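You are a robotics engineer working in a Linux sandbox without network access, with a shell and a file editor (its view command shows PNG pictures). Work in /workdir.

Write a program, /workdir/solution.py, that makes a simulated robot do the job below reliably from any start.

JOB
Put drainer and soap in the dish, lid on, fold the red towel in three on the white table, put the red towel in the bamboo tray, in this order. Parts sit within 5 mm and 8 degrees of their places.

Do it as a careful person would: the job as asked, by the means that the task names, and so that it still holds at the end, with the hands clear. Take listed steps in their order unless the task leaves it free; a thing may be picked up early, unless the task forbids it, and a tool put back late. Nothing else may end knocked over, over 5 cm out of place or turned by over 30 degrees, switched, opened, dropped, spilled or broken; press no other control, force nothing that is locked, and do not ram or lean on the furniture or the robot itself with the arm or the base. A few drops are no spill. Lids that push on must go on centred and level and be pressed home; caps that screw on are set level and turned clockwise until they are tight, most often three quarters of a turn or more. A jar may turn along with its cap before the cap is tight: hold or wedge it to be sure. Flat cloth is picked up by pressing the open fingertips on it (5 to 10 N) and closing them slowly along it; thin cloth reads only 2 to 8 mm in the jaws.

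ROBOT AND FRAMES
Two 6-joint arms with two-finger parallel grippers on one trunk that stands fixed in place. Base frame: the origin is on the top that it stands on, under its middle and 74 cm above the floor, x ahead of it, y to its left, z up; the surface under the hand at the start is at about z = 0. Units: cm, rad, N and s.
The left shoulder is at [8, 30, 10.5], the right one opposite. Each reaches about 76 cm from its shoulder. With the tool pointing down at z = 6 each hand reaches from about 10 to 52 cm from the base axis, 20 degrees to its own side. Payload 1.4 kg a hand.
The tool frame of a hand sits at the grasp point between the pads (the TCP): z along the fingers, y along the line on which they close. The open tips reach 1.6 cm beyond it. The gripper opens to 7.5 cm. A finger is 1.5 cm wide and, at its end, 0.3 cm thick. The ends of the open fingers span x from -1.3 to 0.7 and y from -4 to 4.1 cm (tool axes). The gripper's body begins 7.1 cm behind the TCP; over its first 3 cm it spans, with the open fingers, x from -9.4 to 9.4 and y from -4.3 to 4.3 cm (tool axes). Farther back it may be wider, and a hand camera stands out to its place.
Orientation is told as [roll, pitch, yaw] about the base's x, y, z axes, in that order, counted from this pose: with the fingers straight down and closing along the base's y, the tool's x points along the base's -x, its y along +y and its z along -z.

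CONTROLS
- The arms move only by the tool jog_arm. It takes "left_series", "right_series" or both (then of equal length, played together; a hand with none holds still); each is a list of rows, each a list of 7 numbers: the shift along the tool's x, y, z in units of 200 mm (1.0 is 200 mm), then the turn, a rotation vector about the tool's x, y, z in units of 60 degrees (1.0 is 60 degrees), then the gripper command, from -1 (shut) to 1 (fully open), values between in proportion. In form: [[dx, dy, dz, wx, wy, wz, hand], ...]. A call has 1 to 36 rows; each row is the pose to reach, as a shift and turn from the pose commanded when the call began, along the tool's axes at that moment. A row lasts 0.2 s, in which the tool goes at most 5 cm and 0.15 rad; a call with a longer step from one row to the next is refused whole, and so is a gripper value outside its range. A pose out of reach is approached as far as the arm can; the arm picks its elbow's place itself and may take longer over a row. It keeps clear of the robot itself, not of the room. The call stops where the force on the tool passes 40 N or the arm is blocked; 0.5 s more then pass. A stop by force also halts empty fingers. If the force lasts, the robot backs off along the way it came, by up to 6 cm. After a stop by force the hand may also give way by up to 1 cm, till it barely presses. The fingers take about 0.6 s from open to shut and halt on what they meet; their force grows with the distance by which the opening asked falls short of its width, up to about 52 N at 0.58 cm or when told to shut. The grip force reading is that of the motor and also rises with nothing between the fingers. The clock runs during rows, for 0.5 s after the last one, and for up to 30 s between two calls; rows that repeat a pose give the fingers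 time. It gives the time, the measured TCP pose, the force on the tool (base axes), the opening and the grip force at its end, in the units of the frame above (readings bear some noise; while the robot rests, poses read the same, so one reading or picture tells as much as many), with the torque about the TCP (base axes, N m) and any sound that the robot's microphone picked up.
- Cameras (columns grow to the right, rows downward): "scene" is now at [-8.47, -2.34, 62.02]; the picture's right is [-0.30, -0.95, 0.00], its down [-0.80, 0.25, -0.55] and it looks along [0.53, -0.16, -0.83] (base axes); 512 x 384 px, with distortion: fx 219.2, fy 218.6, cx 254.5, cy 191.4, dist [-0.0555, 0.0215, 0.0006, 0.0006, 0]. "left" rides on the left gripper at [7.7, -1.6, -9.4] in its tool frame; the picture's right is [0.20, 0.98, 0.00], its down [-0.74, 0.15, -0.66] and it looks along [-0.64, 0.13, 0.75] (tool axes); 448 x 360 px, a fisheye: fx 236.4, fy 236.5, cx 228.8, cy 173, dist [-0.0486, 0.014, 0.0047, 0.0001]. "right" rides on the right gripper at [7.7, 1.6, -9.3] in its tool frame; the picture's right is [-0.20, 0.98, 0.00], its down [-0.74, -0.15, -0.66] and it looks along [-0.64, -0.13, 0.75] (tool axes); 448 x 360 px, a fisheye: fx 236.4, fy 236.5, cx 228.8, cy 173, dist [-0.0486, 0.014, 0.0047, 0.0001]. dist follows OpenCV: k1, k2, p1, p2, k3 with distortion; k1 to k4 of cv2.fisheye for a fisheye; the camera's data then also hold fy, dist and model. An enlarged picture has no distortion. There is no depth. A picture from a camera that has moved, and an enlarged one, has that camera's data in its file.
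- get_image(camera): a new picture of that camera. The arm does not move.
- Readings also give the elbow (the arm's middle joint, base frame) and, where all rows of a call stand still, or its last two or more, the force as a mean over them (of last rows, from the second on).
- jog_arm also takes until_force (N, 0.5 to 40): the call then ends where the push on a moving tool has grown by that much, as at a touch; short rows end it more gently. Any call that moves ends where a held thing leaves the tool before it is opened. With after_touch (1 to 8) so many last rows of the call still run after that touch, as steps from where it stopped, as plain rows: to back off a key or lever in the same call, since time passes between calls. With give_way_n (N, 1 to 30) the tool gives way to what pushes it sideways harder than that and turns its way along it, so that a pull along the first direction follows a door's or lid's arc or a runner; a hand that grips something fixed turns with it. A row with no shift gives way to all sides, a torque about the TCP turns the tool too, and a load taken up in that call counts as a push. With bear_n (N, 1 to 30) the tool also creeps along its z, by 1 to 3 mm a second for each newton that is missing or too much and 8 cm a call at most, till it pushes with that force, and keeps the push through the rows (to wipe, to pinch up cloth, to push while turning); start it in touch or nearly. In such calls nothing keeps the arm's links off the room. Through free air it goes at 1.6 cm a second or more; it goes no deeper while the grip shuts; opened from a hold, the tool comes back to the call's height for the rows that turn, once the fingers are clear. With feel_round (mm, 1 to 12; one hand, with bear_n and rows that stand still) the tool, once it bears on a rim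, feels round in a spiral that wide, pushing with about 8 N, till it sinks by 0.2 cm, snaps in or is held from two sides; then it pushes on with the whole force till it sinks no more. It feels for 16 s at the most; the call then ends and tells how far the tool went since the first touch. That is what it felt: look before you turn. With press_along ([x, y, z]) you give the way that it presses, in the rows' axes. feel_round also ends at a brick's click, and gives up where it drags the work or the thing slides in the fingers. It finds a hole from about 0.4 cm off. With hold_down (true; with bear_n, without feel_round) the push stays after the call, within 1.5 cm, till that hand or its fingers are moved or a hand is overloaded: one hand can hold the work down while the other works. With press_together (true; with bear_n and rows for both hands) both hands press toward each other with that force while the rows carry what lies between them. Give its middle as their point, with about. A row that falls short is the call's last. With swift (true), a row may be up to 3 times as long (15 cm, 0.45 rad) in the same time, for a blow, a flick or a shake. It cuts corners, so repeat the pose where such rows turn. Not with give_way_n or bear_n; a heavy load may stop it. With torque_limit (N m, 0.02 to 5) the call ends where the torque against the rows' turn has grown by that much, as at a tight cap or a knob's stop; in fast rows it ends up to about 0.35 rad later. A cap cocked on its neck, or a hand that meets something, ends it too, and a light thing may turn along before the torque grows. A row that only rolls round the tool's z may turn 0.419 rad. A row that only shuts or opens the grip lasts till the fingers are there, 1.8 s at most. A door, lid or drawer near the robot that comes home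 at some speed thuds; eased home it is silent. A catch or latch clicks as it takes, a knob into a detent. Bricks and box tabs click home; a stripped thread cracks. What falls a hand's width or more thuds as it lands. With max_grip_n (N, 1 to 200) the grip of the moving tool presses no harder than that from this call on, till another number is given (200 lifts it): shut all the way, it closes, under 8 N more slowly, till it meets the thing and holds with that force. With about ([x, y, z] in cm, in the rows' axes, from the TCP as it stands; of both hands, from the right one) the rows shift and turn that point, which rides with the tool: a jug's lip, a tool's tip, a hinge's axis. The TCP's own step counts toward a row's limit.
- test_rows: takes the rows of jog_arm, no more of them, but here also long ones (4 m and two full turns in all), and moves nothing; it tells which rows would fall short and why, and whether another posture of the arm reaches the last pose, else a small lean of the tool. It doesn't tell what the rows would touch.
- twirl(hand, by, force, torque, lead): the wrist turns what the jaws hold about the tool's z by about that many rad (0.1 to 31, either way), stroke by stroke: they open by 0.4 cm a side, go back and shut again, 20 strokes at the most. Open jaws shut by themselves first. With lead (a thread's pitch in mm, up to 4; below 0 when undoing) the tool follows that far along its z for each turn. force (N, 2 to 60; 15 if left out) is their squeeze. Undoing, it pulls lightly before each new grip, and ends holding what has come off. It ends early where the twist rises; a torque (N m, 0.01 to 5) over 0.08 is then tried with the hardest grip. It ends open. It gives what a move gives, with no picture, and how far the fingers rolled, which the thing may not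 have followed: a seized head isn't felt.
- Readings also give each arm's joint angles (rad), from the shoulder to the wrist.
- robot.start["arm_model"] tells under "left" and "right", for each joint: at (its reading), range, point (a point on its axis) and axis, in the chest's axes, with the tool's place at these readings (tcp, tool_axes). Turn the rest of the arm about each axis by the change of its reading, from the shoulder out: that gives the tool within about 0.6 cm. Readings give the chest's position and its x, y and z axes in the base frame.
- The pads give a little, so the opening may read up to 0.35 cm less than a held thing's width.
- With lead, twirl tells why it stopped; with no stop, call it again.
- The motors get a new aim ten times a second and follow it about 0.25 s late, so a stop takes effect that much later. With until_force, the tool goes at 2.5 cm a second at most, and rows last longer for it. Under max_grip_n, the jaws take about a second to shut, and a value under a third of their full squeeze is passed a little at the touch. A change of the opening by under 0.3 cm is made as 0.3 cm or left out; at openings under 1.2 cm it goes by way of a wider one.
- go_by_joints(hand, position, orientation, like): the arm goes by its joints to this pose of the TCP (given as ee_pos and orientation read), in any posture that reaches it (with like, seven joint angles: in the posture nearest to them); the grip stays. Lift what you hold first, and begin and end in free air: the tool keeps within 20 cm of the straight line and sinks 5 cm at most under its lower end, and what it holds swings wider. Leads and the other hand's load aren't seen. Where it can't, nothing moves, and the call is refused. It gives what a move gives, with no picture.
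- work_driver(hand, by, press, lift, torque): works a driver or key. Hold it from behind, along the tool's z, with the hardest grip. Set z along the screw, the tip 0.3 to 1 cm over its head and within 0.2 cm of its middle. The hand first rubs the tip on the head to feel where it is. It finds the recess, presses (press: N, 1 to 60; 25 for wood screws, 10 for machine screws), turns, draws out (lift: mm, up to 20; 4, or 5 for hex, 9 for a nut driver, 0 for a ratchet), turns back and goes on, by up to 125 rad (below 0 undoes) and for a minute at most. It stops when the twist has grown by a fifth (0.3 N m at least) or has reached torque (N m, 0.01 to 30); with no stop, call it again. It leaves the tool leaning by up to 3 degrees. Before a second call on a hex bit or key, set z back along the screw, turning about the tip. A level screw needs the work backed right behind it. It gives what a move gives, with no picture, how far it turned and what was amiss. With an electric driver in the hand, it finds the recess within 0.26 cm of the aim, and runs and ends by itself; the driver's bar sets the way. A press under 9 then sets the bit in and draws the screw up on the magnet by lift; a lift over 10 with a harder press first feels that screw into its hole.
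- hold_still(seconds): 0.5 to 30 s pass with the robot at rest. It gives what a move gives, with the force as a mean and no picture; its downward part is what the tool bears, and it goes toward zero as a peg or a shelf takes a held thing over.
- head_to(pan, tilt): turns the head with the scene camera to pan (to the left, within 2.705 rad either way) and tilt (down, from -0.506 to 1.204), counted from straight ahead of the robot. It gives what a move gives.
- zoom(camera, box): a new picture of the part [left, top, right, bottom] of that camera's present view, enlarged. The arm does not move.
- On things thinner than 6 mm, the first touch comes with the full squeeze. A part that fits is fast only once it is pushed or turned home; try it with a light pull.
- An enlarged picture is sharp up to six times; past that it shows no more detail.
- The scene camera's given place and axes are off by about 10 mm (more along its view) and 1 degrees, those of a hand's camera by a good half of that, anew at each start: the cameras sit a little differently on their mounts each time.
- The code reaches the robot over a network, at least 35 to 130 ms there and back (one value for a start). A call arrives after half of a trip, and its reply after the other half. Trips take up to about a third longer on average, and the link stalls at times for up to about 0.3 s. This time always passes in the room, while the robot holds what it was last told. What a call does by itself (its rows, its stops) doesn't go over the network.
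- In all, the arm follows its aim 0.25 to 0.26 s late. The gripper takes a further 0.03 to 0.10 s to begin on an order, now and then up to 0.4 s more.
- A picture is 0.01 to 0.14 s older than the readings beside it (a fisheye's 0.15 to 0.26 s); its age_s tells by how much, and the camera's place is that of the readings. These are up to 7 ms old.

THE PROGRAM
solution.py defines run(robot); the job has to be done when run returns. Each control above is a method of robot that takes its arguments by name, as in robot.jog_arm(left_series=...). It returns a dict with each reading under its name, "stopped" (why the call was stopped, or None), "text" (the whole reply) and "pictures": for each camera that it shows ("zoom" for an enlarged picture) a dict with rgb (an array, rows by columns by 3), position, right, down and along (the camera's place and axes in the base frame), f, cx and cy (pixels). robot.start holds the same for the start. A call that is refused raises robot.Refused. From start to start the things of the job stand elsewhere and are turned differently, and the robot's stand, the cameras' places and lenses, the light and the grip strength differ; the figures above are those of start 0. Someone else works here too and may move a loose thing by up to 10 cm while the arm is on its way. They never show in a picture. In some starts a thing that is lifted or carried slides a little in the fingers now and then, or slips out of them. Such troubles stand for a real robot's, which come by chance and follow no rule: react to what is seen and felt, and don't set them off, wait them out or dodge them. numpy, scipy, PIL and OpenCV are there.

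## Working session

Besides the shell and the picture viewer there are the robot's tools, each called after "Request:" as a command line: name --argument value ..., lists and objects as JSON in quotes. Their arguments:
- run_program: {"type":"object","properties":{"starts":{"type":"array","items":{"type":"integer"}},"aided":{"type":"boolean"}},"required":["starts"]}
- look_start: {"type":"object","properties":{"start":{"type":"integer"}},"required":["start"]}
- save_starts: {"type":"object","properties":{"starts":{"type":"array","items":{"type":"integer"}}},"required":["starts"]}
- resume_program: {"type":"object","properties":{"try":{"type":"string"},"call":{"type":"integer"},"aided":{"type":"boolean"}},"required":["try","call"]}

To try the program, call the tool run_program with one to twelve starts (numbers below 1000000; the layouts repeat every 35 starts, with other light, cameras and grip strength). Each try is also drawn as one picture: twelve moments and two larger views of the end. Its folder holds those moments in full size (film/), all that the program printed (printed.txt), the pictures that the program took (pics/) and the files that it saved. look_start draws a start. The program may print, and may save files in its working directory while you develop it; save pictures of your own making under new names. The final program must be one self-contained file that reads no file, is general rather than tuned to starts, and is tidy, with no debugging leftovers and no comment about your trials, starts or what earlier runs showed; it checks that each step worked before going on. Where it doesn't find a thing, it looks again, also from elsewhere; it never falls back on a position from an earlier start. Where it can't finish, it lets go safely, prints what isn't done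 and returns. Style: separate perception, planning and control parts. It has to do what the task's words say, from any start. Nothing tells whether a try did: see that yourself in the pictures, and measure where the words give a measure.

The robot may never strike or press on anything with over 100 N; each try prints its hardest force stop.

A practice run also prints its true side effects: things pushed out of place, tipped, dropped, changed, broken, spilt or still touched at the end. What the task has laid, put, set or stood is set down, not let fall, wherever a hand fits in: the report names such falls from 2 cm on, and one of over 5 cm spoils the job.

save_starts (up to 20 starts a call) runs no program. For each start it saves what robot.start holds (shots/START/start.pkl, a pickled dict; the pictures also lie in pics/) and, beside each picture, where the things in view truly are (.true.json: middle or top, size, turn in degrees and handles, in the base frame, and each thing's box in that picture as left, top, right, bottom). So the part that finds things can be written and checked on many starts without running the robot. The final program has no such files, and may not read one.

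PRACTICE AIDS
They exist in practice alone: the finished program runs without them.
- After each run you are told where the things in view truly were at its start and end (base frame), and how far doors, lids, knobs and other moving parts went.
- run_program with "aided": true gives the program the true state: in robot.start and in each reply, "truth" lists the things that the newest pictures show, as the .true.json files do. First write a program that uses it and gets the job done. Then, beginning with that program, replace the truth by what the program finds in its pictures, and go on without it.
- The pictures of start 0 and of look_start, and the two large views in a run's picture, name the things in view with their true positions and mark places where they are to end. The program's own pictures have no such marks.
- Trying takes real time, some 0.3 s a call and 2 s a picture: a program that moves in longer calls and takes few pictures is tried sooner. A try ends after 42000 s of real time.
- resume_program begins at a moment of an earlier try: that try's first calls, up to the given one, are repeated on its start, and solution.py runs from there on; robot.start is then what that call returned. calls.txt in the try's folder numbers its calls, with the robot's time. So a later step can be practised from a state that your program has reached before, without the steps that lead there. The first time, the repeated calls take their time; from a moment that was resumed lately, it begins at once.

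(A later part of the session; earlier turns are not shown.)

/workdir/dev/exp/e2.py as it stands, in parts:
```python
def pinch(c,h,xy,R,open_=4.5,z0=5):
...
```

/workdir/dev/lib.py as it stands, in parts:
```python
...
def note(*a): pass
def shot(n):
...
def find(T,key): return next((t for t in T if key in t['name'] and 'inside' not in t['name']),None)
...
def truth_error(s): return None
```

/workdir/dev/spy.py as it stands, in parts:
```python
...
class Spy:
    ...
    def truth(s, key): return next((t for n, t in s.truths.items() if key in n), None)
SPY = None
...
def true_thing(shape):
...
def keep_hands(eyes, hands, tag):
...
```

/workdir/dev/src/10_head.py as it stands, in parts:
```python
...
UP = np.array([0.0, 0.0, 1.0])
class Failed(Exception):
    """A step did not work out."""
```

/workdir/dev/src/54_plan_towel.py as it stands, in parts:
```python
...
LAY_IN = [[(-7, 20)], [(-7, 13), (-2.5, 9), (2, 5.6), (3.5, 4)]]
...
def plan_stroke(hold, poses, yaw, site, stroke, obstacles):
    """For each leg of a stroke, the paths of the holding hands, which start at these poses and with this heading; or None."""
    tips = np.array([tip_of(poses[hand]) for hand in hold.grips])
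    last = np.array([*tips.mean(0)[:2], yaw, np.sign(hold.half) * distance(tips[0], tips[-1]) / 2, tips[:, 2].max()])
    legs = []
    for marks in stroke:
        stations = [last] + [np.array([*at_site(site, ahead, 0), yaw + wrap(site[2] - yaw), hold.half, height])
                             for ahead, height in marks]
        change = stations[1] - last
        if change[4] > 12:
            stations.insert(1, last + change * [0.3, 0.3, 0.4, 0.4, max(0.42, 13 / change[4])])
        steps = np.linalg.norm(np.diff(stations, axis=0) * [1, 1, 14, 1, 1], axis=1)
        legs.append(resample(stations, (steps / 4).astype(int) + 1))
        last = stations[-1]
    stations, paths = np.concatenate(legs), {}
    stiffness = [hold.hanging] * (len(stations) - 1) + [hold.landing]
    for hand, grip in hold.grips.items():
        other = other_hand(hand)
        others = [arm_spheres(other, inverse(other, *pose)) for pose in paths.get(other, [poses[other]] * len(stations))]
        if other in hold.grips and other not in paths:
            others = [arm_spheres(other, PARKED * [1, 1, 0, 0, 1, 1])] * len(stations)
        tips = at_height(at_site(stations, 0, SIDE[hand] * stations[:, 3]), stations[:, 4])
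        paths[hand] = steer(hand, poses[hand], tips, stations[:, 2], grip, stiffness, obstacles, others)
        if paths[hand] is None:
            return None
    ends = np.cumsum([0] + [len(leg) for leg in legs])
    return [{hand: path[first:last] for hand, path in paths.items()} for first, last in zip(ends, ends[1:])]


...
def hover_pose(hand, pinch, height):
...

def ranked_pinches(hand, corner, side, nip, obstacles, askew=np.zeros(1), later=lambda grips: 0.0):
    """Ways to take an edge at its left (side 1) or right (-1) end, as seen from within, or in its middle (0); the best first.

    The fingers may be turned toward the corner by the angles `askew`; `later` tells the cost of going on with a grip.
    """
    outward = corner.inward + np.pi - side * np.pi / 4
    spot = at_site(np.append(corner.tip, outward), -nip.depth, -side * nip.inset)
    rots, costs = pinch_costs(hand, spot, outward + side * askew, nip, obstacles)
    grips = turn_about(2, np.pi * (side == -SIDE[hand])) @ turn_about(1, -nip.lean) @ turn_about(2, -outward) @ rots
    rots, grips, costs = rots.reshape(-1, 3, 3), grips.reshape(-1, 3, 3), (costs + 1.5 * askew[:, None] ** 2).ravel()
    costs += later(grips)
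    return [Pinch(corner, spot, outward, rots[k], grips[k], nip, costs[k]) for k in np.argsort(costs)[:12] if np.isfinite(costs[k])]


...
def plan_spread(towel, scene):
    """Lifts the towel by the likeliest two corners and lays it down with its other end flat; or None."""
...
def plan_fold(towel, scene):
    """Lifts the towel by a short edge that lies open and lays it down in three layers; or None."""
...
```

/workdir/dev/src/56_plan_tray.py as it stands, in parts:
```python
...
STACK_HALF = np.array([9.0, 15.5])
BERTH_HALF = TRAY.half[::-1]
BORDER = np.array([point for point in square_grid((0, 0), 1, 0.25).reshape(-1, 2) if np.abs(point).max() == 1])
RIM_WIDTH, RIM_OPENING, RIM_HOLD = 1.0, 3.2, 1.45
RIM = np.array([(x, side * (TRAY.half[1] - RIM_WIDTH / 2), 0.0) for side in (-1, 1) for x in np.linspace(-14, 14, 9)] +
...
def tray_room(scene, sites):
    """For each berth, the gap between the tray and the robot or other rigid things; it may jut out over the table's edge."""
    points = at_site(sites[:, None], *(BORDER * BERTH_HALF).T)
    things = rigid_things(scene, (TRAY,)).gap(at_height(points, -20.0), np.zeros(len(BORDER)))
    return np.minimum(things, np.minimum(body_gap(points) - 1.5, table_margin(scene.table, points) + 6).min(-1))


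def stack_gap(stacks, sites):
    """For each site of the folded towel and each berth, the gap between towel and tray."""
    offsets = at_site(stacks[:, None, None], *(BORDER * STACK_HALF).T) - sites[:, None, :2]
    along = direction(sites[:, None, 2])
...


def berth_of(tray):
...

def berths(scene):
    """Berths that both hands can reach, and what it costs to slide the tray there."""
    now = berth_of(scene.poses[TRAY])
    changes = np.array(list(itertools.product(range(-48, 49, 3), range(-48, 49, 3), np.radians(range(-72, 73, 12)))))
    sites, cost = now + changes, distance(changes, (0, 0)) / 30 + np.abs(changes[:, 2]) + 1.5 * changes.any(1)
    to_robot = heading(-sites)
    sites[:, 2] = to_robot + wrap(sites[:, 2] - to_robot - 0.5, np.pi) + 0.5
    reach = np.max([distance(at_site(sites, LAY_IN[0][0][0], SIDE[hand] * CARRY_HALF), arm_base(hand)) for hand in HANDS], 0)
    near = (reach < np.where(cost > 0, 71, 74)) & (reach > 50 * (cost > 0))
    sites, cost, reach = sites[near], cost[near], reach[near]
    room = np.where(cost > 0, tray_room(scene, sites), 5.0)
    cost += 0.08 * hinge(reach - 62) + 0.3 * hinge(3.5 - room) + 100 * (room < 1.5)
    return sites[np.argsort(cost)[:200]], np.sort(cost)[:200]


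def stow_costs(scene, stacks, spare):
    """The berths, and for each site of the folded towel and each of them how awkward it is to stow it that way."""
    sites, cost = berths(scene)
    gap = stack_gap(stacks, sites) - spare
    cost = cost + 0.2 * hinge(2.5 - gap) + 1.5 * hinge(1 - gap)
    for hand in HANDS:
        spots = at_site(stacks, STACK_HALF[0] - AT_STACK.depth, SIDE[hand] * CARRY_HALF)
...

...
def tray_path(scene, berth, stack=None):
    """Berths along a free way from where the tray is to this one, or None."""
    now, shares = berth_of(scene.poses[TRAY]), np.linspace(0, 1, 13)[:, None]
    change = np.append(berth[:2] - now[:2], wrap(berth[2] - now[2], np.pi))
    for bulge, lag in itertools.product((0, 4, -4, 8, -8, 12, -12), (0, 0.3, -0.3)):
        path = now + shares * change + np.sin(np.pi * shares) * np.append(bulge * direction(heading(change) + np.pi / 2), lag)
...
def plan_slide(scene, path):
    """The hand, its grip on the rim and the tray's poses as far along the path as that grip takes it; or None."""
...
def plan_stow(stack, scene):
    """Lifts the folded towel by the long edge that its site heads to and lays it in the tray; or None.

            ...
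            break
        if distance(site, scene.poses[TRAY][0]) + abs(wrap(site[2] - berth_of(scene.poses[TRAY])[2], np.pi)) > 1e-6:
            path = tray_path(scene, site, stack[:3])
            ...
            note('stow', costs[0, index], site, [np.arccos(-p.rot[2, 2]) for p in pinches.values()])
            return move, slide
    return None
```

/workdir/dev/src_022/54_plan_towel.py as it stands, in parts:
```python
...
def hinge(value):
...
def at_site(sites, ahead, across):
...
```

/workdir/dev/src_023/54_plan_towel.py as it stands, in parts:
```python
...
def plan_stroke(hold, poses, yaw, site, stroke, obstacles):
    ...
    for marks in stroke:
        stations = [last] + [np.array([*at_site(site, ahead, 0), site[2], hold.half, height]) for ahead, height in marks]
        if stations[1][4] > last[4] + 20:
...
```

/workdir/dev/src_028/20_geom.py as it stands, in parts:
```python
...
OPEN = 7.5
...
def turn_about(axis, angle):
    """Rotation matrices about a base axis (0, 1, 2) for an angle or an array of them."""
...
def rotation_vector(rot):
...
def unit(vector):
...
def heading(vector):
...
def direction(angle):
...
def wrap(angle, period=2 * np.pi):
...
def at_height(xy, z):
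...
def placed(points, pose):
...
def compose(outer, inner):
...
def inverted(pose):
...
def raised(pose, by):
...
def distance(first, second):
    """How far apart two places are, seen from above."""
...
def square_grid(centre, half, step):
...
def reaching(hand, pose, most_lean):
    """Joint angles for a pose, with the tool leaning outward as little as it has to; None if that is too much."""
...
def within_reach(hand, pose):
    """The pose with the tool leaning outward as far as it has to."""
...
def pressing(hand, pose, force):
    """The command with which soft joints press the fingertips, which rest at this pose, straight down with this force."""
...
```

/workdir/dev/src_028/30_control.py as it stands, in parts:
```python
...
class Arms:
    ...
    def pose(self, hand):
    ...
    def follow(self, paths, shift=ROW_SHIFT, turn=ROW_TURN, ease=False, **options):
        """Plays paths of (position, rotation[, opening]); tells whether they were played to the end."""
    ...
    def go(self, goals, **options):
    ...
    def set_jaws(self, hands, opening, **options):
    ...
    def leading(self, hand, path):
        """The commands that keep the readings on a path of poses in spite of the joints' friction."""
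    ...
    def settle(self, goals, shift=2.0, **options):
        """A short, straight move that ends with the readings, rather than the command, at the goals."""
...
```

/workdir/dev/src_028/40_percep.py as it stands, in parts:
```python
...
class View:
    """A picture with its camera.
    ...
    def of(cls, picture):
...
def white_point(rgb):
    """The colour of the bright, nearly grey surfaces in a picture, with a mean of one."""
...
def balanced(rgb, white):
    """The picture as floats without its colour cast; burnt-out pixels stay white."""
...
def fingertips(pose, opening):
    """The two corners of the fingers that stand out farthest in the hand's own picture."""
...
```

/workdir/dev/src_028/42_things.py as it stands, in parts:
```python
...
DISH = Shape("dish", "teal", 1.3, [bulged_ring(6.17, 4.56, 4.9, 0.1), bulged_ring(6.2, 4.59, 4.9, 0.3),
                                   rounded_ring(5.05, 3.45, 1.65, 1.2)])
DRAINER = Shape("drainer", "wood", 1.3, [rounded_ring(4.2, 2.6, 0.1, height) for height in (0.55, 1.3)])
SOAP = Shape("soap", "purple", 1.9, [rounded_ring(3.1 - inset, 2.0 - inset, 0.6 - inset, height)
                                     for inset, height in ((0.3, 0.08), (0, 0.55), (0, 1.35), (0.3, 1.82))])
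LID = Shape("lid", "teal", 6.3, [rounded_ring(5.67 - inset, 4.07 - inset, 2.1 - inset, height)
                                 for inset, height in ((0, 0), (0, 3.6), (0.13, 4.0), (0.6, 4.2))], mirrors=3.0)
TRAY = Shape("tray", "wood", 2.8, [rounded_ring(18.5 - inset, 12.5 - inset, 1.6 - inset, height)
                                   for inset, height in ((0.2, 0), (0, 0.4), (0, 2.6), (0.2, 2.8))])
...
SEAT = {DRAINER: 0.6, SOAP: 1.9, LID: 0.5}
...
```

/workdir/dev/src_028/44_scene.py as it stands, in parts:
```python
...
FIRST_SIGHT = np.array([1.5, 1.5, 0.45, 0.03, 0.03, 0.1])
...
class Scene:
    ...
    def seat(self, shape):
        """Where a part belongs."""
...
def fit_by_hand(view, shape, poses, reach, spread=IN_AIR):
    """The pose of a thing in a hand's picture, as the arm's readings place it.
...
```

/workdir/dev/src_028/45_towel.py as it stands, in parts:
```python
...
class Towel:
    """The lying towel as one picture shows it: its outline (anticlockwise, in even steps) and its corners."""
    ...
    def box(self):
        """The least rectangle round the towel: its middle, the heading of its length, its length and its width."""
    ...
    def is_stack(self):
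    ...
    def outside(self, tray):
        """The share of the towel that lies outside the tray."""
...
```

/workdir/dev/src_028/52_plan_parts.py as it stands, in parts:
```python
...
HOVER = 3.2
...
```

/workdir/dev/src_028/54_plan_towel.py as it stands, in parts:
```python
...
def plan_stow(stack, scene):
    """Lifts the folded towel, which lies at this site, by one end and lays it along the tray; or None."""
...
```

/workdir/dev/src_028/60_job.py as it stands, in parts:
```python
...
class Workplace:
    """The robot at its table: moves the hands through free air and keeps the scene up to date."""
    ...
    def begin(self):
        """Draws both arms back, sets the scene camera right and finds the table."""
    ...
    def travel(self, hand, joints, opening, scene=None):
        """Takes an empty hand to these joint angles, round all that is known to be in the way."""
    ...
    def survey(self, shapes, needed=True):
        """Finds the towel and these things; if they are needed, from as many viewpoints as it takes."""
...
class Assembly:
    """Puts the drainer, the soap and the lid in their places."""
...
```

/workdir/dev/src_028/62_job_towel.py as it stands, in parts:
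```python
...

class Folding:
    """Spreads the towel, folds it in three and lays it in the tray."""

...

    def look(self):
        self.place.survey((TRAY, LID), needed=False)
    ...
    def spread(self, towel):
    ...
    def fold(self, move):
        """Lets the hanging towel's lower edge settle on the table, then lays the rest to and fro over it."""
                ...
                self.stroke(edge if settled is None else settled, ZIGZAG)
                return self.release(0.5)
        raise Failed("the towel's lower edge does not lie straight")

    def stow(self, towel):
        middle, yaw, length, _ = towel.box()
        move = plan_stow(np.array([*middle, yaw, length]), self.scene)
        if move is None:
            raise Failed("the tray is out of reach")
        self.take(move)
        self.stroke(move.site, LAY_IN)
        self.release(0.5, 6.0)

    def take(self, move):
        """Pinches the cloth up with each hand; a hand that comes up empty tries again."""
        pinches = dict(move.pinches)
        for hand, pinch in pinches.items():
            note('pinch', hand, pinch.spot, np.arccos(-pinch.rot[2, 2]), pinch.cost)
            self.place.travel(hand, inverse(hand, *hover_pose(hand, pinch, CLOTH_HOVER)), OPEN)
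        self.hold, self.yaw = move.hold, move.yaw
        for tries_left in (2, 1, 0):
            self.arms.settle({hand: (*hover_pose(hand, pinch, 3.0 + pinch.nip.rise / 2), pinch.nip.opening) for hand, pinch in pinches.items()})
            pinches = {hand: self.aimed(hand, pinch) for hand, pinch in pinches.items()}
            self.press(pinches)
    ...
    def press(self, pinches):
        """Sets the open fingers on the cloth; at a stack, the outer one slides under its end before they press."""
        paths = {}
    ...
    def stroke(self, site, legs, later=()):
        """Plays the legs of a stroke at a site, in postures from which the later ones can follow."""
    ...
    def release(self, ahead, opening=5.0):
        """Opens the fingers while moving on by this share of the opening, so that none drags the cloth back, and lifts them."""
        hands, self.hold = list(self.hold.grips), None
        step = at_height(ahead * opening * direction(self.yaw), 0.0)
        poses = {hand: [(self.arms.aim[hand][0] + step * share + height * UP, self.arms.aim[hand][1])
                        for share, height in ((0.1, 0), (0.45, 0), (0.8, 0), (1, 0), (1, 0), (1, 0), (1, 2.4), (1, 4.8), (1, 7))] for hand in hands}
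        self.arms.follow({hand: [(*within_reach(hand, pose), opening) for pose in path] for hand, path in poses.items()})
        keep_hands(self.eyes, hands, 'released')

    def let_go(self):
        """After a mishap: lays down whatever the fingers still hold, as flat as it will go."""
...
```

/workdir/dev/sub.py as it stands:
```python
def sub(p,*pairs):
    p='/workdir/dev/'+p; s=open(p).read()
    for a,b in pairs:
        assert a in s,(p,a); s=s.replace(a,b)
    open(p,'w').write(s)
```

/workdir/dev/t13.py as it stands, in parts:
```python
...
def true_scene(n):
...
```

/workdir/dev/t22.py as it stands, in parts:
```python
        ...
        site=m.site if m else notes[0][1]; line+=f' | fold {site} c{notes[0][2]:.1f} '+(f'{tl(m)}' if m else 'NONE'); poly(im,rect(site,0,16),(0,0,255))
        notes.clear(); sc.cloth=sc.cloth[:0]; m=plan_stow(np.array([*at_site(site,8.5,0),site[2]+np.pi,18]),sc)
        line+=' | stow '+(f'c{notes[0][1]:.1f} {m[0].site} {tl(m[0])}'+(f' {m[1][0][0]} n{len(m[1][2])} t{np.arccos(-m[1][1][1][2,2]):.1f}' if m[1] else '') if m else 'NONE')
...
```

View /workdir/dev/t.png

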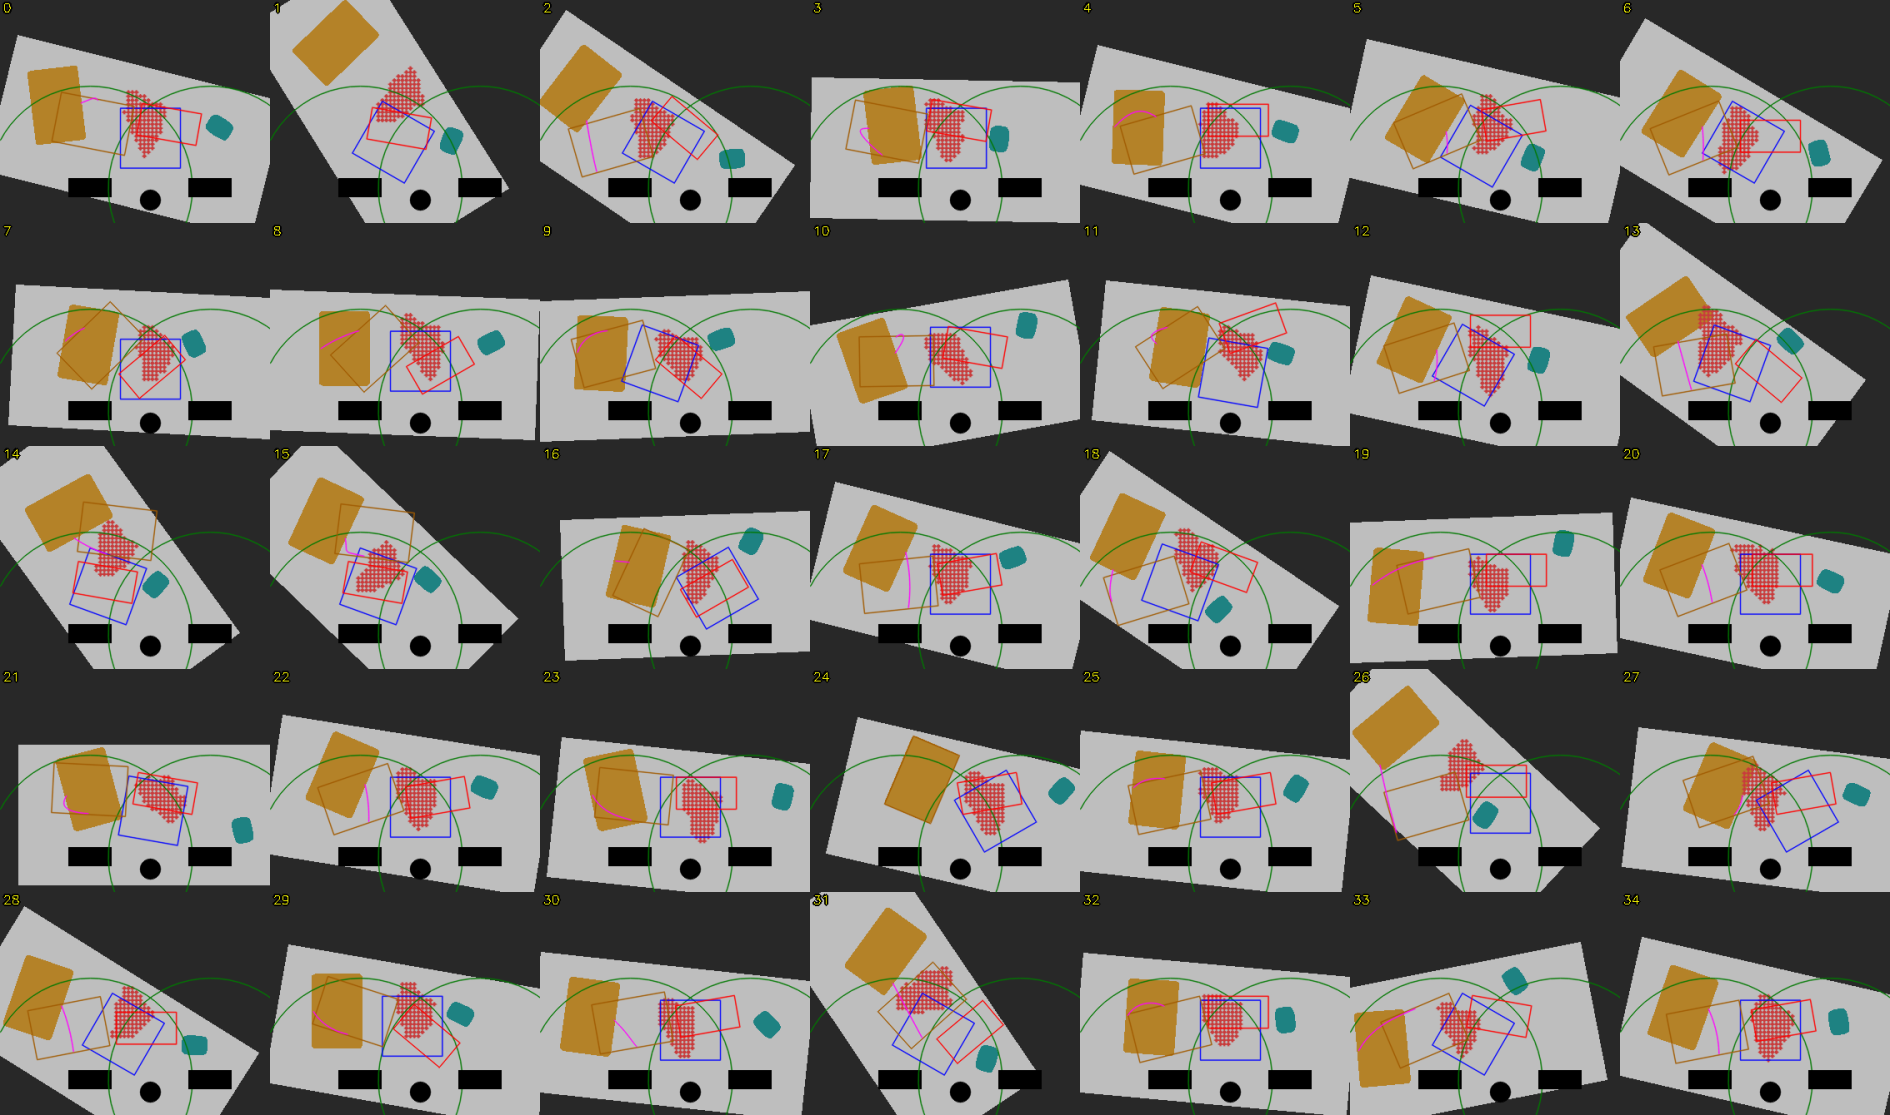

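```bash
cd /workdir/dev && python3 - <<'EOF'
from sub import sub
sub('src/54_plan_towel.py',('''yaw + wrap(site[2] - yaw), hold.half, height])
                             for ahead, height in marks]''','''site[2], hold.half, height]) for ahead, height in marks]'''))
sub('src/56_plan_tray.py',('''    to_robot = heading(-sites)
    sites[:, 2] = to_robot + wrap(sites[:, 2] - to_robot - 0.5, np.pi) + 0.5
''','''    to_robot = heading(sites) + np.pi
    sites[:, 2] = to_robot + wrap(sites[:, 2] - to_robot, np.pi)
'''),('range(-48, 49, 3), range(-48, 49, 3), np.radians(range(-72, 73, 12))','range(-54, 55, 3), range(-54, 55, 3), np.radians(range(-84, 85, 12))'),
('''    cost += 0.08 * hinge(reach - 62) + 0.3 * hinge(3.5 - room) + 100 * (room < 1.5)
    return sites[np.argsort(cost)[:200]], np.sort(cost)[:200]
''','''    sites, cost = sites[room > 1.5], (cost + 0.08 * hinge(reach - 62) + 0.3 * hinge(3.5 - room))[room > 1.5]
    ranks = np.unique((np.linspace(0, 1, 500, endpoint=False) ** 1.5 * len(cost)).astype(int))[:len(cost)]
    return sites[np.argsort(cost)[ranks]], np.sort(cost)[ranks]
'''))
s=open('src/62_job_towel.py').read()
a,b=s.index('class Folding'),s.index('    def look(self)')
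s=s[:a]+'''class Sliding:
    """Slides the tray about by its rim, and back to where it stood."""

    def __init__(self, workplace):
        self.place, self.arms, self.eyes, self.scene = workplace, workplace.arms, workplace.eyes, workplace.scene
        self.home = None

    def slide(self, hand, grip, poses):
        if self.home is None:
            self.home = berth_of(poses[0])
        note('slide', hand, grip[0], np.arccos(-grip[1][2, 2]), berth_of(poses[0]), berth_of(poses[-1]))
        self.place.travel(hand, reaching(hand, raised(compose(poses[0], grip), HOVER + 1), 0.3), OPEN)
        seen = fit_by_hand(self.eyes.look(hand), TRAY, {TRAY: poses[0]}, 2.0, FIRST_SIGHT)
        for height in (2.2, 0.0):
            self.arms.settle({hand: (*raised(compose(seen, grip), height), RIM_OPENING)})
        self.arms.set_jaws([hand], 0.0, max_grip_n=200)
        try:
            self.pull(hand, compose(inverted(seen), self.arms.pose(hand)), seen[0] - poses[0][0], poses)
        finally:
            self.arms.go({hand: self.arms.pose(hand)})
            self.arms.set_jaws([hand], RIM_OPENING)
            self.arms.go({hand: within_reach(hand, raised(self.arms.pose(hand), HOVER + 1))}, shift=1.5)

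    def pull(self, hand, grip, offset, poses):
        """Takes the gripped tray along these poses with the held side just off the table."""
        note('rim', self.arms.width(hand), grip[0])
        keep_hands(self.eyes, [hand], 'rim')
        if abs(self.arms.width(hand) - RIM_WIDTH) > 0.7:
            raise Failed("the fingers did not close on the tray's rim")
        path = [compose((pose[0] + offset + 0.5 * UP, pose[1]), grip) for pose in poses]
        played = self.arms.follow({hand: self.arms.leading(hand, [within_reach(hand, pose) for pose in path])}, shift=2.0, turn=0.07, ease=True)
        self.scene.poses[TRAY] = poses[-1]
        note('slid', self.arms.pose(hand)[0] - path[-1][0], rotation_vector(self.arms.pose(hand)[1] @ path[-1][1].T), self.arms.width(hand), self.arms.reading[hand + '_wrist_force'])
        keep_hands(self.eyes, [hand], 'slid')
        if not played:
            raise Failed("the tray has slipped or caught")
        self.arms.settle({hand: raised(path[-1], -0.5)})

    def put_back(self):
        """Tells whether the tray stands where it stood."""
        for _ in range(6):
            if self.home is None:
                break
            error = berth_of(self.scene.poses[TRAY]) - self.home
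            note('tray off', error[:2], np.degrees(wrap(error[2], np.pi)))
            if distance(error, (0, 0)) < 2.0 and abs(wrap(error[2], np.pi)) < 0.12:
                self.home = None
                break
            path = tray_path(self.scene, self.home)
            slide = path is not None and plan_slide(self.scene, path)
            if not slide:
                break
            try:
                self.slide(*slide)
            except Failed as reason:
                note('failed', reason)
            self.place.survey((TRAY,))
        return self.home is None


class Folding:
    """Spreads the towel, folds it in three and lays it in the tray."""

    def __init__(self, workplace, sliding):
        self.place, self.arms, self.eyes, self.scene = workplace, workplace.arms, workplace.eyes, workplace.scene
        self.sliding = sliding
        self.hold, self.yaw, self.head, self.folded = None, 0.0, None, None

    def run(self):
        """Looks at the towel and does whatever it needs next, until it lies folded in the tray."""
        for _ in range(12):
            towel = self.look()
            if towel.outside(self.scene.poses[TRAY]) < 0.3:
                return
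            try:
                self.advance(towel)
            except Failed as reason:
                note('failed', reason)
                self.let_go()
        raise Failed("the towel does not lie folded in the tray")

    def advance(self, towel):
        if self.folded is not None and towel.is_stack():
            return self.stow(towel)
        move, self.folded = plan_fold(towel, self.scene), None
        return self.fold(move) if move else self.spread(towel)

'''+s[b:]
open('src/62_job_towel.py','w').write(s)
sub('src/62_job_towel.py',('''                return self.release(0.5)
''','''                self.folded = self.yaw + np.pi
                return self.release(0.5)
'''),('''        middle, yaw, length, _ = towel.box()
        move = plan_stow(np.array([*middle, yaw, length]), self.scene)
        if move is None:
            raise Failed("the tray is out of reach")
        self.take(move)
        self.stroke(move.site, LAY_IN)
        self.release(0.5, 6.0)
''','''        """Lays the folded towel in the tray or, if that is out of reach, fetches it."""
        middle, along, _, width = towel.box()
        move, slide = plan_stow(np.array([*middle, self.folded + wrap(along + np.pi / 2 - self.folded, np.pi), width - 0.5]), self.scene)
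        if slide:
            return self.sliding.slide(*slide)
        self.take(move)
        self.stroke(move.site, LAY_IN)
        self.release(0.5, 6.0)
'''),
('''        step = at_height(ahead * opening * direction(self.yaw), 0.0)
        poses = {hand: [(self.arms.aim[hand][0] + step * share + height * UP, self.arms.aim[hand][1])
                        for share, height in ((0.1, 0), (0.45, 0), (0.8, 0), (1, 0), (1, 0), (1, 0), (1, 2.4), (1, 4.8), (1, 7))] for hand in hands}
        self.arms.follow({hand: [(*within_reach(hand, pose), opening) for pose in path] for hand, path in poses.items()})
''','''        self.arms.follow({hand: [(*within_reach(hand, pose), opening) for pose in withdrawal(self.arms.aim[hand], self.yaw, ahead * opening)]
                          for hand in hands})
'''),
('''        for hand, pinch in pinches.items():
            if pinch.nip.slide:
                goal = hover_pose(hand, replace(pinch, spot=pinch.spot - pinch.nip.slide * direction(pinch.outward)), 0.0)
                now, then = (fingertips(pose, pinch.nip.opening)[:, 2].min() for pose in (self.arms.pose(hand), goal))
                self.arms.settle({hand: raised(goal, now - then)}, shift=0.8)
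                self.arms.go({hand: pressing(hand, self.arms.aim[hand], pinch.nip.press)})
''','''        goals = {hand: slid_under(hand, pinch, self.arms.pose(hand)) for hand, pinch in pinches.items() if pinch.nip.slide}
        if goals:
            self.arms.settle(goals, shift=0.8)
            self.arms.go({hand: pressing(hand, self.arms.aim[hand], pinches[hand].nip.press) for hand in goals})
'''),("the outer one slides under its end","the outer one slides under its edge"))
sub('src/54_plan_towel.py',('''def ranked_pinches(''','''def slid_under(hand, pinch, touching):
    """The pose in which the outer finger, which touches the table, has slid inward."""
    goal = hover_pose(hand, replace(pinch, spot=pinch.spot - pinch.nip.slide * direction(pinch.outward)), 0.0)
    now, then = (fingertips(pose, pinch.nip.opening)[:, 2].min() for pose in (touching, goal))
    return raised(goal, now - then)


def withdrawal(pose, yaw, onward):
    """A hand's way out of the cloth: onward along a heading while the fingers open, the lower one keeping its height, then back."""
    position, rot = pose
    step = onward * rot[:, 1] * np.sign(rot[:2, 1] @ direction(yaw))
    step[2] = hinge(-step[2])
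    return [(position + share * step + back * unit(0.3 * UP - rot[:, 2]), rot)
            for share, back in ((0.1, 0), (0.45, 0), (0.8, 0), (1, 0), (1, 0), (1, 0), (1, 2.4), (1, 4.8), (1, 7))]


def ranked_pinches('''))
sub('src/56_plan_tray.py',('''            return move, slide
    return None
''','''            return move, slide
    raise Failed("the hands cannot bring towel and tray together")
'''),(" lays it in the tray; or None."," lays it in the tray."))
sub('t22.py',("m=plan_stow(np.array([*at_site(site,8.5,0),site[2]+np.pi,18]),sc)","m=tried(plan_stow,np.array([*at_site(site,8.5,0),site[2]+np.pi,18]),sc)"),("ims=[]","ims=[]\ndef tried(f,*a):\n    try: return f(*a)\n    except Failed: return None"))
EOF
cat > exp/p2.py <<'EOF'
def finish(place, F):
    try: F.run()
    finally: note('BACK', F.sliding.put_back())
    F.look(); t = true_thing(TRAY); measure(F, 'end', np.array([*t['centre'][:2], np.radians(t['yaw'])]))
    note('DONE')
def measure(F, tag, goal):
    F.eyes.look('scene'); C = np.array(SPY.truth('towel')['own_corners']); L = (C[:, :2] - goal[:2]) @ turn_about(2, goal[2])[:2, :2]
    a, b = sorted([L[:2], L[2:]], key=lambda e: e[:, 0].mean()); a, b = (e[np.argsort(e[:, 1])] for e in (a, b))
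    note('M', tag, a, b, 'len', distance(*a), distance(*b), SPY.truth('towel')['lies_open'], SPY.truth('towel')['top_z'])
@guarded
def run(robot):
    place=Workplace(robot); place.begin()
    if robot.start['time'] > 1:
        place.survey((TRAY, LID)); F = Folding(place, Sliding(place))
        if F.look().is_stack(): F.folded = np.pi
        return finish(place, F)
    place.survey((TRAY, DISH, LID, SOAP, DRAINER)); Assembly(place).run()
    note('PARTS', [truth_error(s) for s in Assembly.ORDER])
    finish(place, Folding(place, Sliding(place)))
EOF
./mk.sh p2; timeout 570 python3 t22.py 1 3 9 11 24 33 26 15
```

```text
1 | fold [26.  8.  0.] c2.9 [0.1, 0.1] | stow c4.6 [60.5  12.1   3.28] [0.2, 0.2] l n13 t0.6 9s
3 | fold [32.    2.   -0.17] c3.1 [0.1, 0.1] | stow c4.8 [31.3  36.7   3.37] [0.2, 0.3] l n13 t0.0 10s
9 | fold [22.   14.   -0.52] c3.0 [0.1, 0.1] | stow NONE 8s
11 | fold [28.   -2.   -0.17] c3.6 [0.1, 0.1] | stow c4.4 [28.8 34.1  3.3] [0.2, 0.4] l n13 t0.1 9s
24 spread NONE | fold [ 30.   -16.     0.17] c1.4 [0.1, 0.1] | stow c1.6 [44.7  19.2   4.31] [0.4, 0.2] 7s
33 spread NONE | fold [30.    2.   -0.17] c3.3 [0.1, 0.1] | stow c5.3 [30.7  37.9   3.54] [0.2, 0.3] l n13 t0.0 14s
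26 | fold [36.  2.  0.] c5.0 [0.1, 0.1] | stow c5.7 [31.5  37.    3.42] [0.3, 0.3] l n13 t0.5 10s
15 | fold [24.   24.   -0.17] c3.9 [0.1, 0.2] | stow c5.7 [56.5  22.9   3.02] [0.2, 0.4] l n13 t0.2 9s
```

Request:
resume_program --try "024_start38" --call 160 --aided true

```text
start 38: the program ran to its end; ended at 290 s after 87 calls; force stops 0; side effects: none; picture: runs/029_start38/film.png
truly, at the start (base frame, cm): teal soap dish middle [30.4, -19.6, 0.7], turned 174.0 degrees; slatted soap drainer middle [43.7, -16.0, 0.7], turned 56.0 degrees; purple soap bar middle [50.6, -0.8, 1.0], turned -154.0 degrees; teal china lid middle [48.5, -35.7, 3.2], turned 175.0 degrees; red towel middle [35.9, 7.8, 2.0], its own corners [[48.0, 16.0, 0.9], [32.0, 13.4, 0.3], [16.5, 4.5, 2.7], [43.4, -2.6, 0.3]], 29% lying open; white table top [24.8, 5.7, 0.0], turned 89.0 degrees; bamboo tray inside top [37.3, 33.7, 0.6], turned 97.0 degrees; bamboo tray middle [37.3, 33.7, 1.4], turned 97.0 degrees
truly, at the end (base frame, cm): teal soap dish middle [30.4, -19.1, 0.7], turned 173.0 degrees; teal china lid middle [30.6, -19.0, 3.7], turned 173.0 degrees; red towel middle [36.2, 33.6, 1.5], its own corners [[50.9, 41.3, 2.5], [21.6, 40.5, 1.4], [23.0, 23.6, 0.9], [51.9, 27.7, 0.9]], 35% lying open; white table top [24.8, 5.7, 0.0], turned 89.0 degrees; bamboo tray inside top [36.4, 34.4, 0.6], turned 91.0 degrees
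```

```bash
cd /workdir && grep -v 'found lid' runs/029*/out.txt | cut -c1-170; python3 dev/tile.py 6 320 $(ls runs/029*/*.jpg | grep -vE 'pressed|lifted' | tail -n +2)
```

```text
6 196s/6 table [24.93,6.0,0.0] 89.00 [-0.07,-0.28,-0.06,0.02,-0.0,0.01]
8 196s/9 found tray 0.93 [37.12,33.72,0.0]
11 196s/11 found tray 0.93 [37.12,33.72,-0.0]
14 196s/14 towel [[45.66,3.11],1.35,31.30,18.25] 533.31 0 True
14 196s/14 T look [[49.0,-13.0,2.3],[56.4,14.6,1.7],[40.1,18.7,0.3],[34.4,-10.6,0.3]] 0.36 2.70
16 196s/15 found tray 0.93 [37.14,33.72,-0.0]
19 196s/17 towel [[45.65,3.1],1.35,31.29,18.24] 533.06 0 True
19 196s/17 T look [[49.0,-13.0,2.3],[56.4,14.6,1.7],[40.1,18.7,0.3],[34.4,-10.6,0.3]] 0.36 2.70
19 196s/19 stow 5.25 [28.14,39.72,3.36] [0.22,0.22]
19 196s/19 slide left [-0.06,12.0,3.05] 0.10 [37.14,33.72,1.68] [28.14,39.72,0.22]
21 206s/25 fit tray 1.00 0.39 [-0.19,-0.68,-0.23] [-0.82,1.32,1.94]
24 209s/28 rim 0.79 [0.08,11.88,2.85]
26 216s/42 slid [-0.42,-0.72,-0.32] [-0.03,0.02,0.05] 0.79 [5.40,1.60,0.30]
34 224s/53 found tray 0.98 [27.28,37.49,0.0]
37 224s/55 towel [[45.78,3.15],1.36,31.26,18.30] 533.19 0 True
37 224s/55 T look [[49.0,-13.0,2.3],[56.4,14.6,1.7],[39.9,18.6,0.3],[34.4,-10.6,0.3]] 0.36 2.70
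37 224s/57 stow 1.42 [27.28,37.49,3.37] [0.20,0.28]
37 224s/57 pinch left [41.92,15.74] 0.20 0.01
38 230s/62 pinch right [37.11,-6.76] 0.28 0.88
41 235s/67 aimed left [-0.05,0.01] 0.88
42 235s/68 aimed right [0.15,-0.03] 0.88
45 240s/83 pressed {left:[[1.49,-0.37,0.4],[-2.90,-0.30,4.20]],right:[[1.82,-1.21,0.83],[-1.50,0.10,6.10]]}
49 245s/106 lifted {left:0.86,right:1.06}
54 250s/140 T leg [[41.4,25.9,11.7],[31.9,53.4,9.6],[29.6,52.3,19.8],[37.5,25.5,17.2]] 0.12 23.20
56 254s/159 T leg [[37.1,24.7,2.5],[30.3,53.1,1.7],[20.0,50.0,4.0],[27.8,22.9,2.1]] 0.27 7.50
63 265s/176 found tray 0.99 [27.28,37.49,0.0]
66 265s/178 towel [[26.75,38.47],1.88,31.86,18.14] 530.03 1 True
66 265s/178 T look [[37.2,24.7,2.5],[30.3,53.2,1.5],[14.0,48.2,0.9],[24.2,20.8,0.9]] 0.36 3.30
66 265s/178 tray off [-9.86,3.77] -83.44
66 265s/178 slide left [-3.4,12.0,3.05] 0.00 [27.28,37.49,0.23] [37.14,33.72,1.68]
68 270s/182 fit tray 1.00 0.38 [-0.55,0.63,0.3] [-1.06,0.6,2.06]
71 274s/186 rim 0.79 [-3.18,12.37,3.01]
73 282s/216 slid [-0.24,-0.49,-0.34] [-0.02,0.02,-0.05] 0.79 [3.10,3.90,-2.70]
81 289s/227 found tray 0.86 [36.16,34.44,-0.0]
81 289s/227 tray off [-0.98,0.72] -5.75
81 289s/227 BACK True
83 289s/229 found tray 0.87 [36.18,34.43,-0.0]
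86 289s/231 towel [[37.58,33.91],0.11,32.80,18.17] 534.12 0 True
86 289s/231 T look [[50.9,41.3,2.5],[21.6,40.5,1.4],[23.0,23.6,0.9],[51.9,27.7,0.9]] 0.35 3.30
87 289s/232 M end [[-6.97,-15.38],[-10.56,13.59]] [[6.65,-14.62],[6.36,14.69]] len 29.19 29.31 0.35 3.30
87 289s/232 DONE
```

View /workdir/dev/t.png

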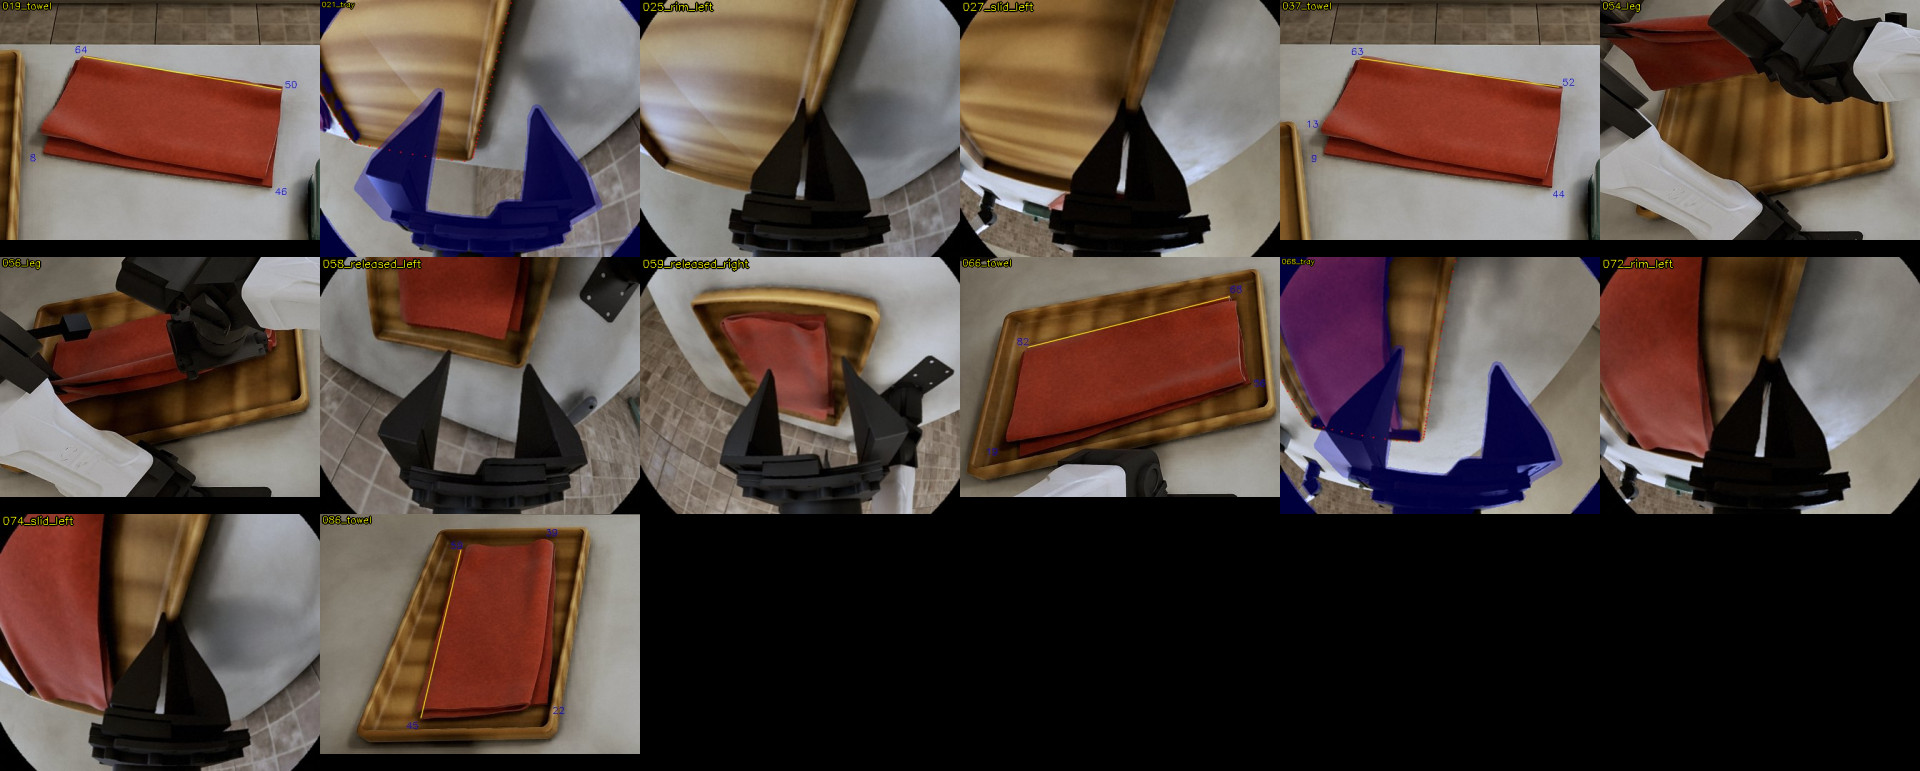

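```bash
cd /workdir/dev && python3 - <<'EOF'
from sub import sub
sub('src/62_job_towel.py',('''            self.pull(hand, compose(inverted(seen), self.arms.pose(hand)), seen[0] - poses[0][0], poses)
''','''            self.pull(hand, placed(grip[0], seen) - placed(grip[0], poses[0]), poses)
'''),('''    def pull(self, hand, grip, offset, poses):
        """Takes the gripped tray along these poses with the held side just off the table."""
''','''    def pull(self, hand, offset, poses):
        """Takes the tray along these poses, the held side just off the table; the arm's readings are off by `offset`."""
        grip = compose(inverted((poses[0][0] + offset, poses[0][1])), self.arms.pose(hand))
'''))
sub('src/56_plan_tray.py',("gap = stack_gap(stacks, sites) - spare","gap = stack_gap(stacks, sites) - spare - 1.2 * (cost >= SLIDING_COST)"),("+ 1.5 * changes.any(1)","+ SLIDING_COST * changes.any(1)"),("RIM_WIDTH, RIM_OPENING","SLIDING_COST = 1.5\nRIM_WIDTH, RIM_OPENING"))
EOF
cat > t35.py <<'EOF'
from maps import *
import t13
G=t13.__dict__
for name in ('tray_path','plan_slide','best_pair','first_workable','steer'):
    def w(f,name=name):
        def g(*a,**k):
            r=f(*a,**k)
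            if r is None: print('None',name,a[0] if name=='steer' else a[1] if name=='tray_path' else '')
            return r
        return g
    G[name]=w(G[name])
n=int(sys.argv[1]); site=np.array(eval(sys.argv[2]),float); sc=true_scene(n)
for sh in SEAT: sc.poses[sh]=sc.seat(sh)
sc.cloth=sc.cloth[:0]; st=np.array([*at_site(site,8.5,0),site[2]+np.pi,18]); s,c=stow_costs(sc,st[None,:3],0.); print(np.c_[s,c[0]][np.argsort(c[0])[:12]])
print(plan_stow(st,sc)[0].site)
EOF
python3 t35.py 9 22,14,-0.52 2>&1 | tail -40
```

```text
[[46.6  -9.5   2.57  5.1 ]
 [46.6  -9.5   2.78  8.1 ]
 [43.6  -9.5   2.57  8.39]
 [43.6  -9.5   2.36 11.41]
 [43.6  -6.5   2.57 11.61]
 [43.6  -9.5   2.78 11.78]
 [46.6  -9.5   2.98 12.29]
 [46.6  -9.5   1.94 14.47]
 [46.6  -9.5   3.19 14.84]
 [43.6  -9.5   2.15 15.15]
 [40.6  -9.5   2.78 15.66]
 [52.6  20.5   3.19 16.81]]
None tray_path [46.6  -9.5   2.57]
None tray_path [46.6  -9.5   2.78]
None tray_path [43.6  -9.5   2.57]
None tray_path [43.6  -9.5   2.36]
None tray_path [43.6  -6.5   2.57]
None tray_path [43.6  -9.5   2.78]
Traceback (most recent call last):
  File "/workdir/dev/t35.py", line 15, in <module>
    print(plan_stow(st,sc)[0].site)
          ~~~~~~~~~^^^^^^^
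  File "/workdir/dev/src/56_plan_tray.py", line 128, in plan_stow
    raise Failed("the hands cannot bring towel and tray together")
t13.Failed: the hands cannot bring towel and tray together
```

```bash
cd /workdir/dev && python3 - <<'EOF'
from sub import sub
sub('src/56_plan_tray.py',("BORDER = np.array([point for point in square_grid((0, 0), 1, 0.25).reshape(-1, 2) if np.abs(point).max() == 1])",
"SQUARE = np.array([point for point in square_grid((0, 0), 1, 0.25).reshape(-1, 2)\n                   if np.abs(point).max() == 1 or not np.any(point % 0.5)])"),
("*(BORDER * BERTH_HALF)","*(SQUARE * BERTH_HALF)"),("len(BORDER)","len(SQUARE)"),("BORDER * STACK_HALF","SQUARE * STACK_HALF"),
('''def berths(scene):''','''def way_to(scene, sites):
    """The shift and turn that take the tray to a berth, or to each of an array of them."""
    change = sites - berth_of(scene.poses[TRAY])
    return at_height(change, wrap(change[..., 2], np.pi))


def berths(scene):'''),
('''    sites, cost = sites[room > 1.5], (cost + 0.08 * hinge(reach - 62) + 0.3 * hinge(3.5 - room))[room > 1.5]
''','''    cost += 0.08 * hinge(reach - 62) + 0.3 * hinge(3.5 - room) + 0.2 * hinge(-tray_room(scene, sites - way_to(scene, sites) / 2))
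    sites, cost = sites[room > 1.5], cost[room > 1.5]
'''),
('''    cost = cost + 0.2 * hinge(2.5 - gap) + 1.5 * hinge(1 - gap)
''','''    cost = cost + 0.2 * hinge(2.5 - gap) + 1.5 * hinge(1 - gap) + 0.3 * hinge(-stack_gap(stacks, sites - way_to(scene, sites) / 2))
'''),
('''    now, shares = berth_of(scene.poses[TRAY]), np.linspace(0, 1, 13)[:, None]
    change = np.append(berth[:2] - now[:2], wrap(berth[2] - now[2], np.pi))
''','''    now, change, shares = berth_of(scene.poses[TRAY]), way_to(scene, berth), np.linspace(0, 1, 13)[:, None]
'''),
("if distance(site, scene.poses[TRAY][0]) + abs(wrap(site[2] - berth_of(scene.poses[TRAY])[2], np.pi)) > 1e-6:","if np.abs(way_to(scene, site)).max() > 1e-6:"))
EOF
cat > t36.py <<'EOF'
from maps import *
import t13
G=t13.__dict__
for name in ('best_pair','first_workable','steer'):
    def w(f,name=name):
        def g(*a,**k):
            r=f(*a,**k)
            if r is None: print('None',name,a[0] if name=='steer' else [len(x) for x in a] if name=='best_pair' else a[2])
            return r
        return g
    G[name]=w(G[name])
for n in map(int,sys.argv[1:]):
    sc=true_scene(n)
    for sh in SEAT: sc.poses[sh]=sc.seat(sh)
    st=shot(n); t=find(st['truth'],'towel'); v=View.of(st['pictures']['scene']); v.rgb=balanced(v.rgb,white_point(v.rgb)); tw=Towel(v,t['centre'][:2])
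    C=np.array(t['own_corners']); pair=[min(tw.corners,key=lambda c:distance(c.tip,C[k])) for k in (2,3)]; off=C[3,:2]-pair[1].tip
    for c in pair: c.tip=c.tip+off
    tw.likely_edges=lambda:[pair]; print(n,C.tolist(),pair)
    print(plan_spread(tw,sc) is not None)
EOF
python3 t36.py 24 33 | uniq -c
```

```text
      1 24 [[45.4, -3.4, 0.3], [30.3, -5.8, 0.3], [14.8, -16.6, 3.2], [42.4, -23.3, 0.3]] [Corner(tip=array([ 15.84, -18.09]), inward=np.float64(0.21432215702095891), quality=np.float64(0.581569660313567), index=np.int64(149)), Corner(tip=array([ 42.4, -23.3]), inward=np.float64(2.4063976928202413), quality=np.float64(0.5650566675235384), index=np.int64(28))]
      1 None best_pair [12, 12]
      1 None best_pair [0, 12]
      1 False
      1 33 [[42.1, 32.2, 0.3], [27.3, 27.1, 0.3], [22.2, 22.8, 3.0], [41.5, 12.7, 0.3]] [Corner(tip=array([17.95, 21.56]), inward=np.float64(-0.4338185797525056), quality=np.float64(0.6773287013640169), index=np.int64(121)), Corner(tip=array([41.5, 12.7]), inward=np.float64(2.477837685715628), quality=np.float64(0.898398507666629), index=np.int64(19))]
      1 None best_pair [12, 12]
      5 None steer right
      1 None first_workable 1.254349938417904
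      1 False
```

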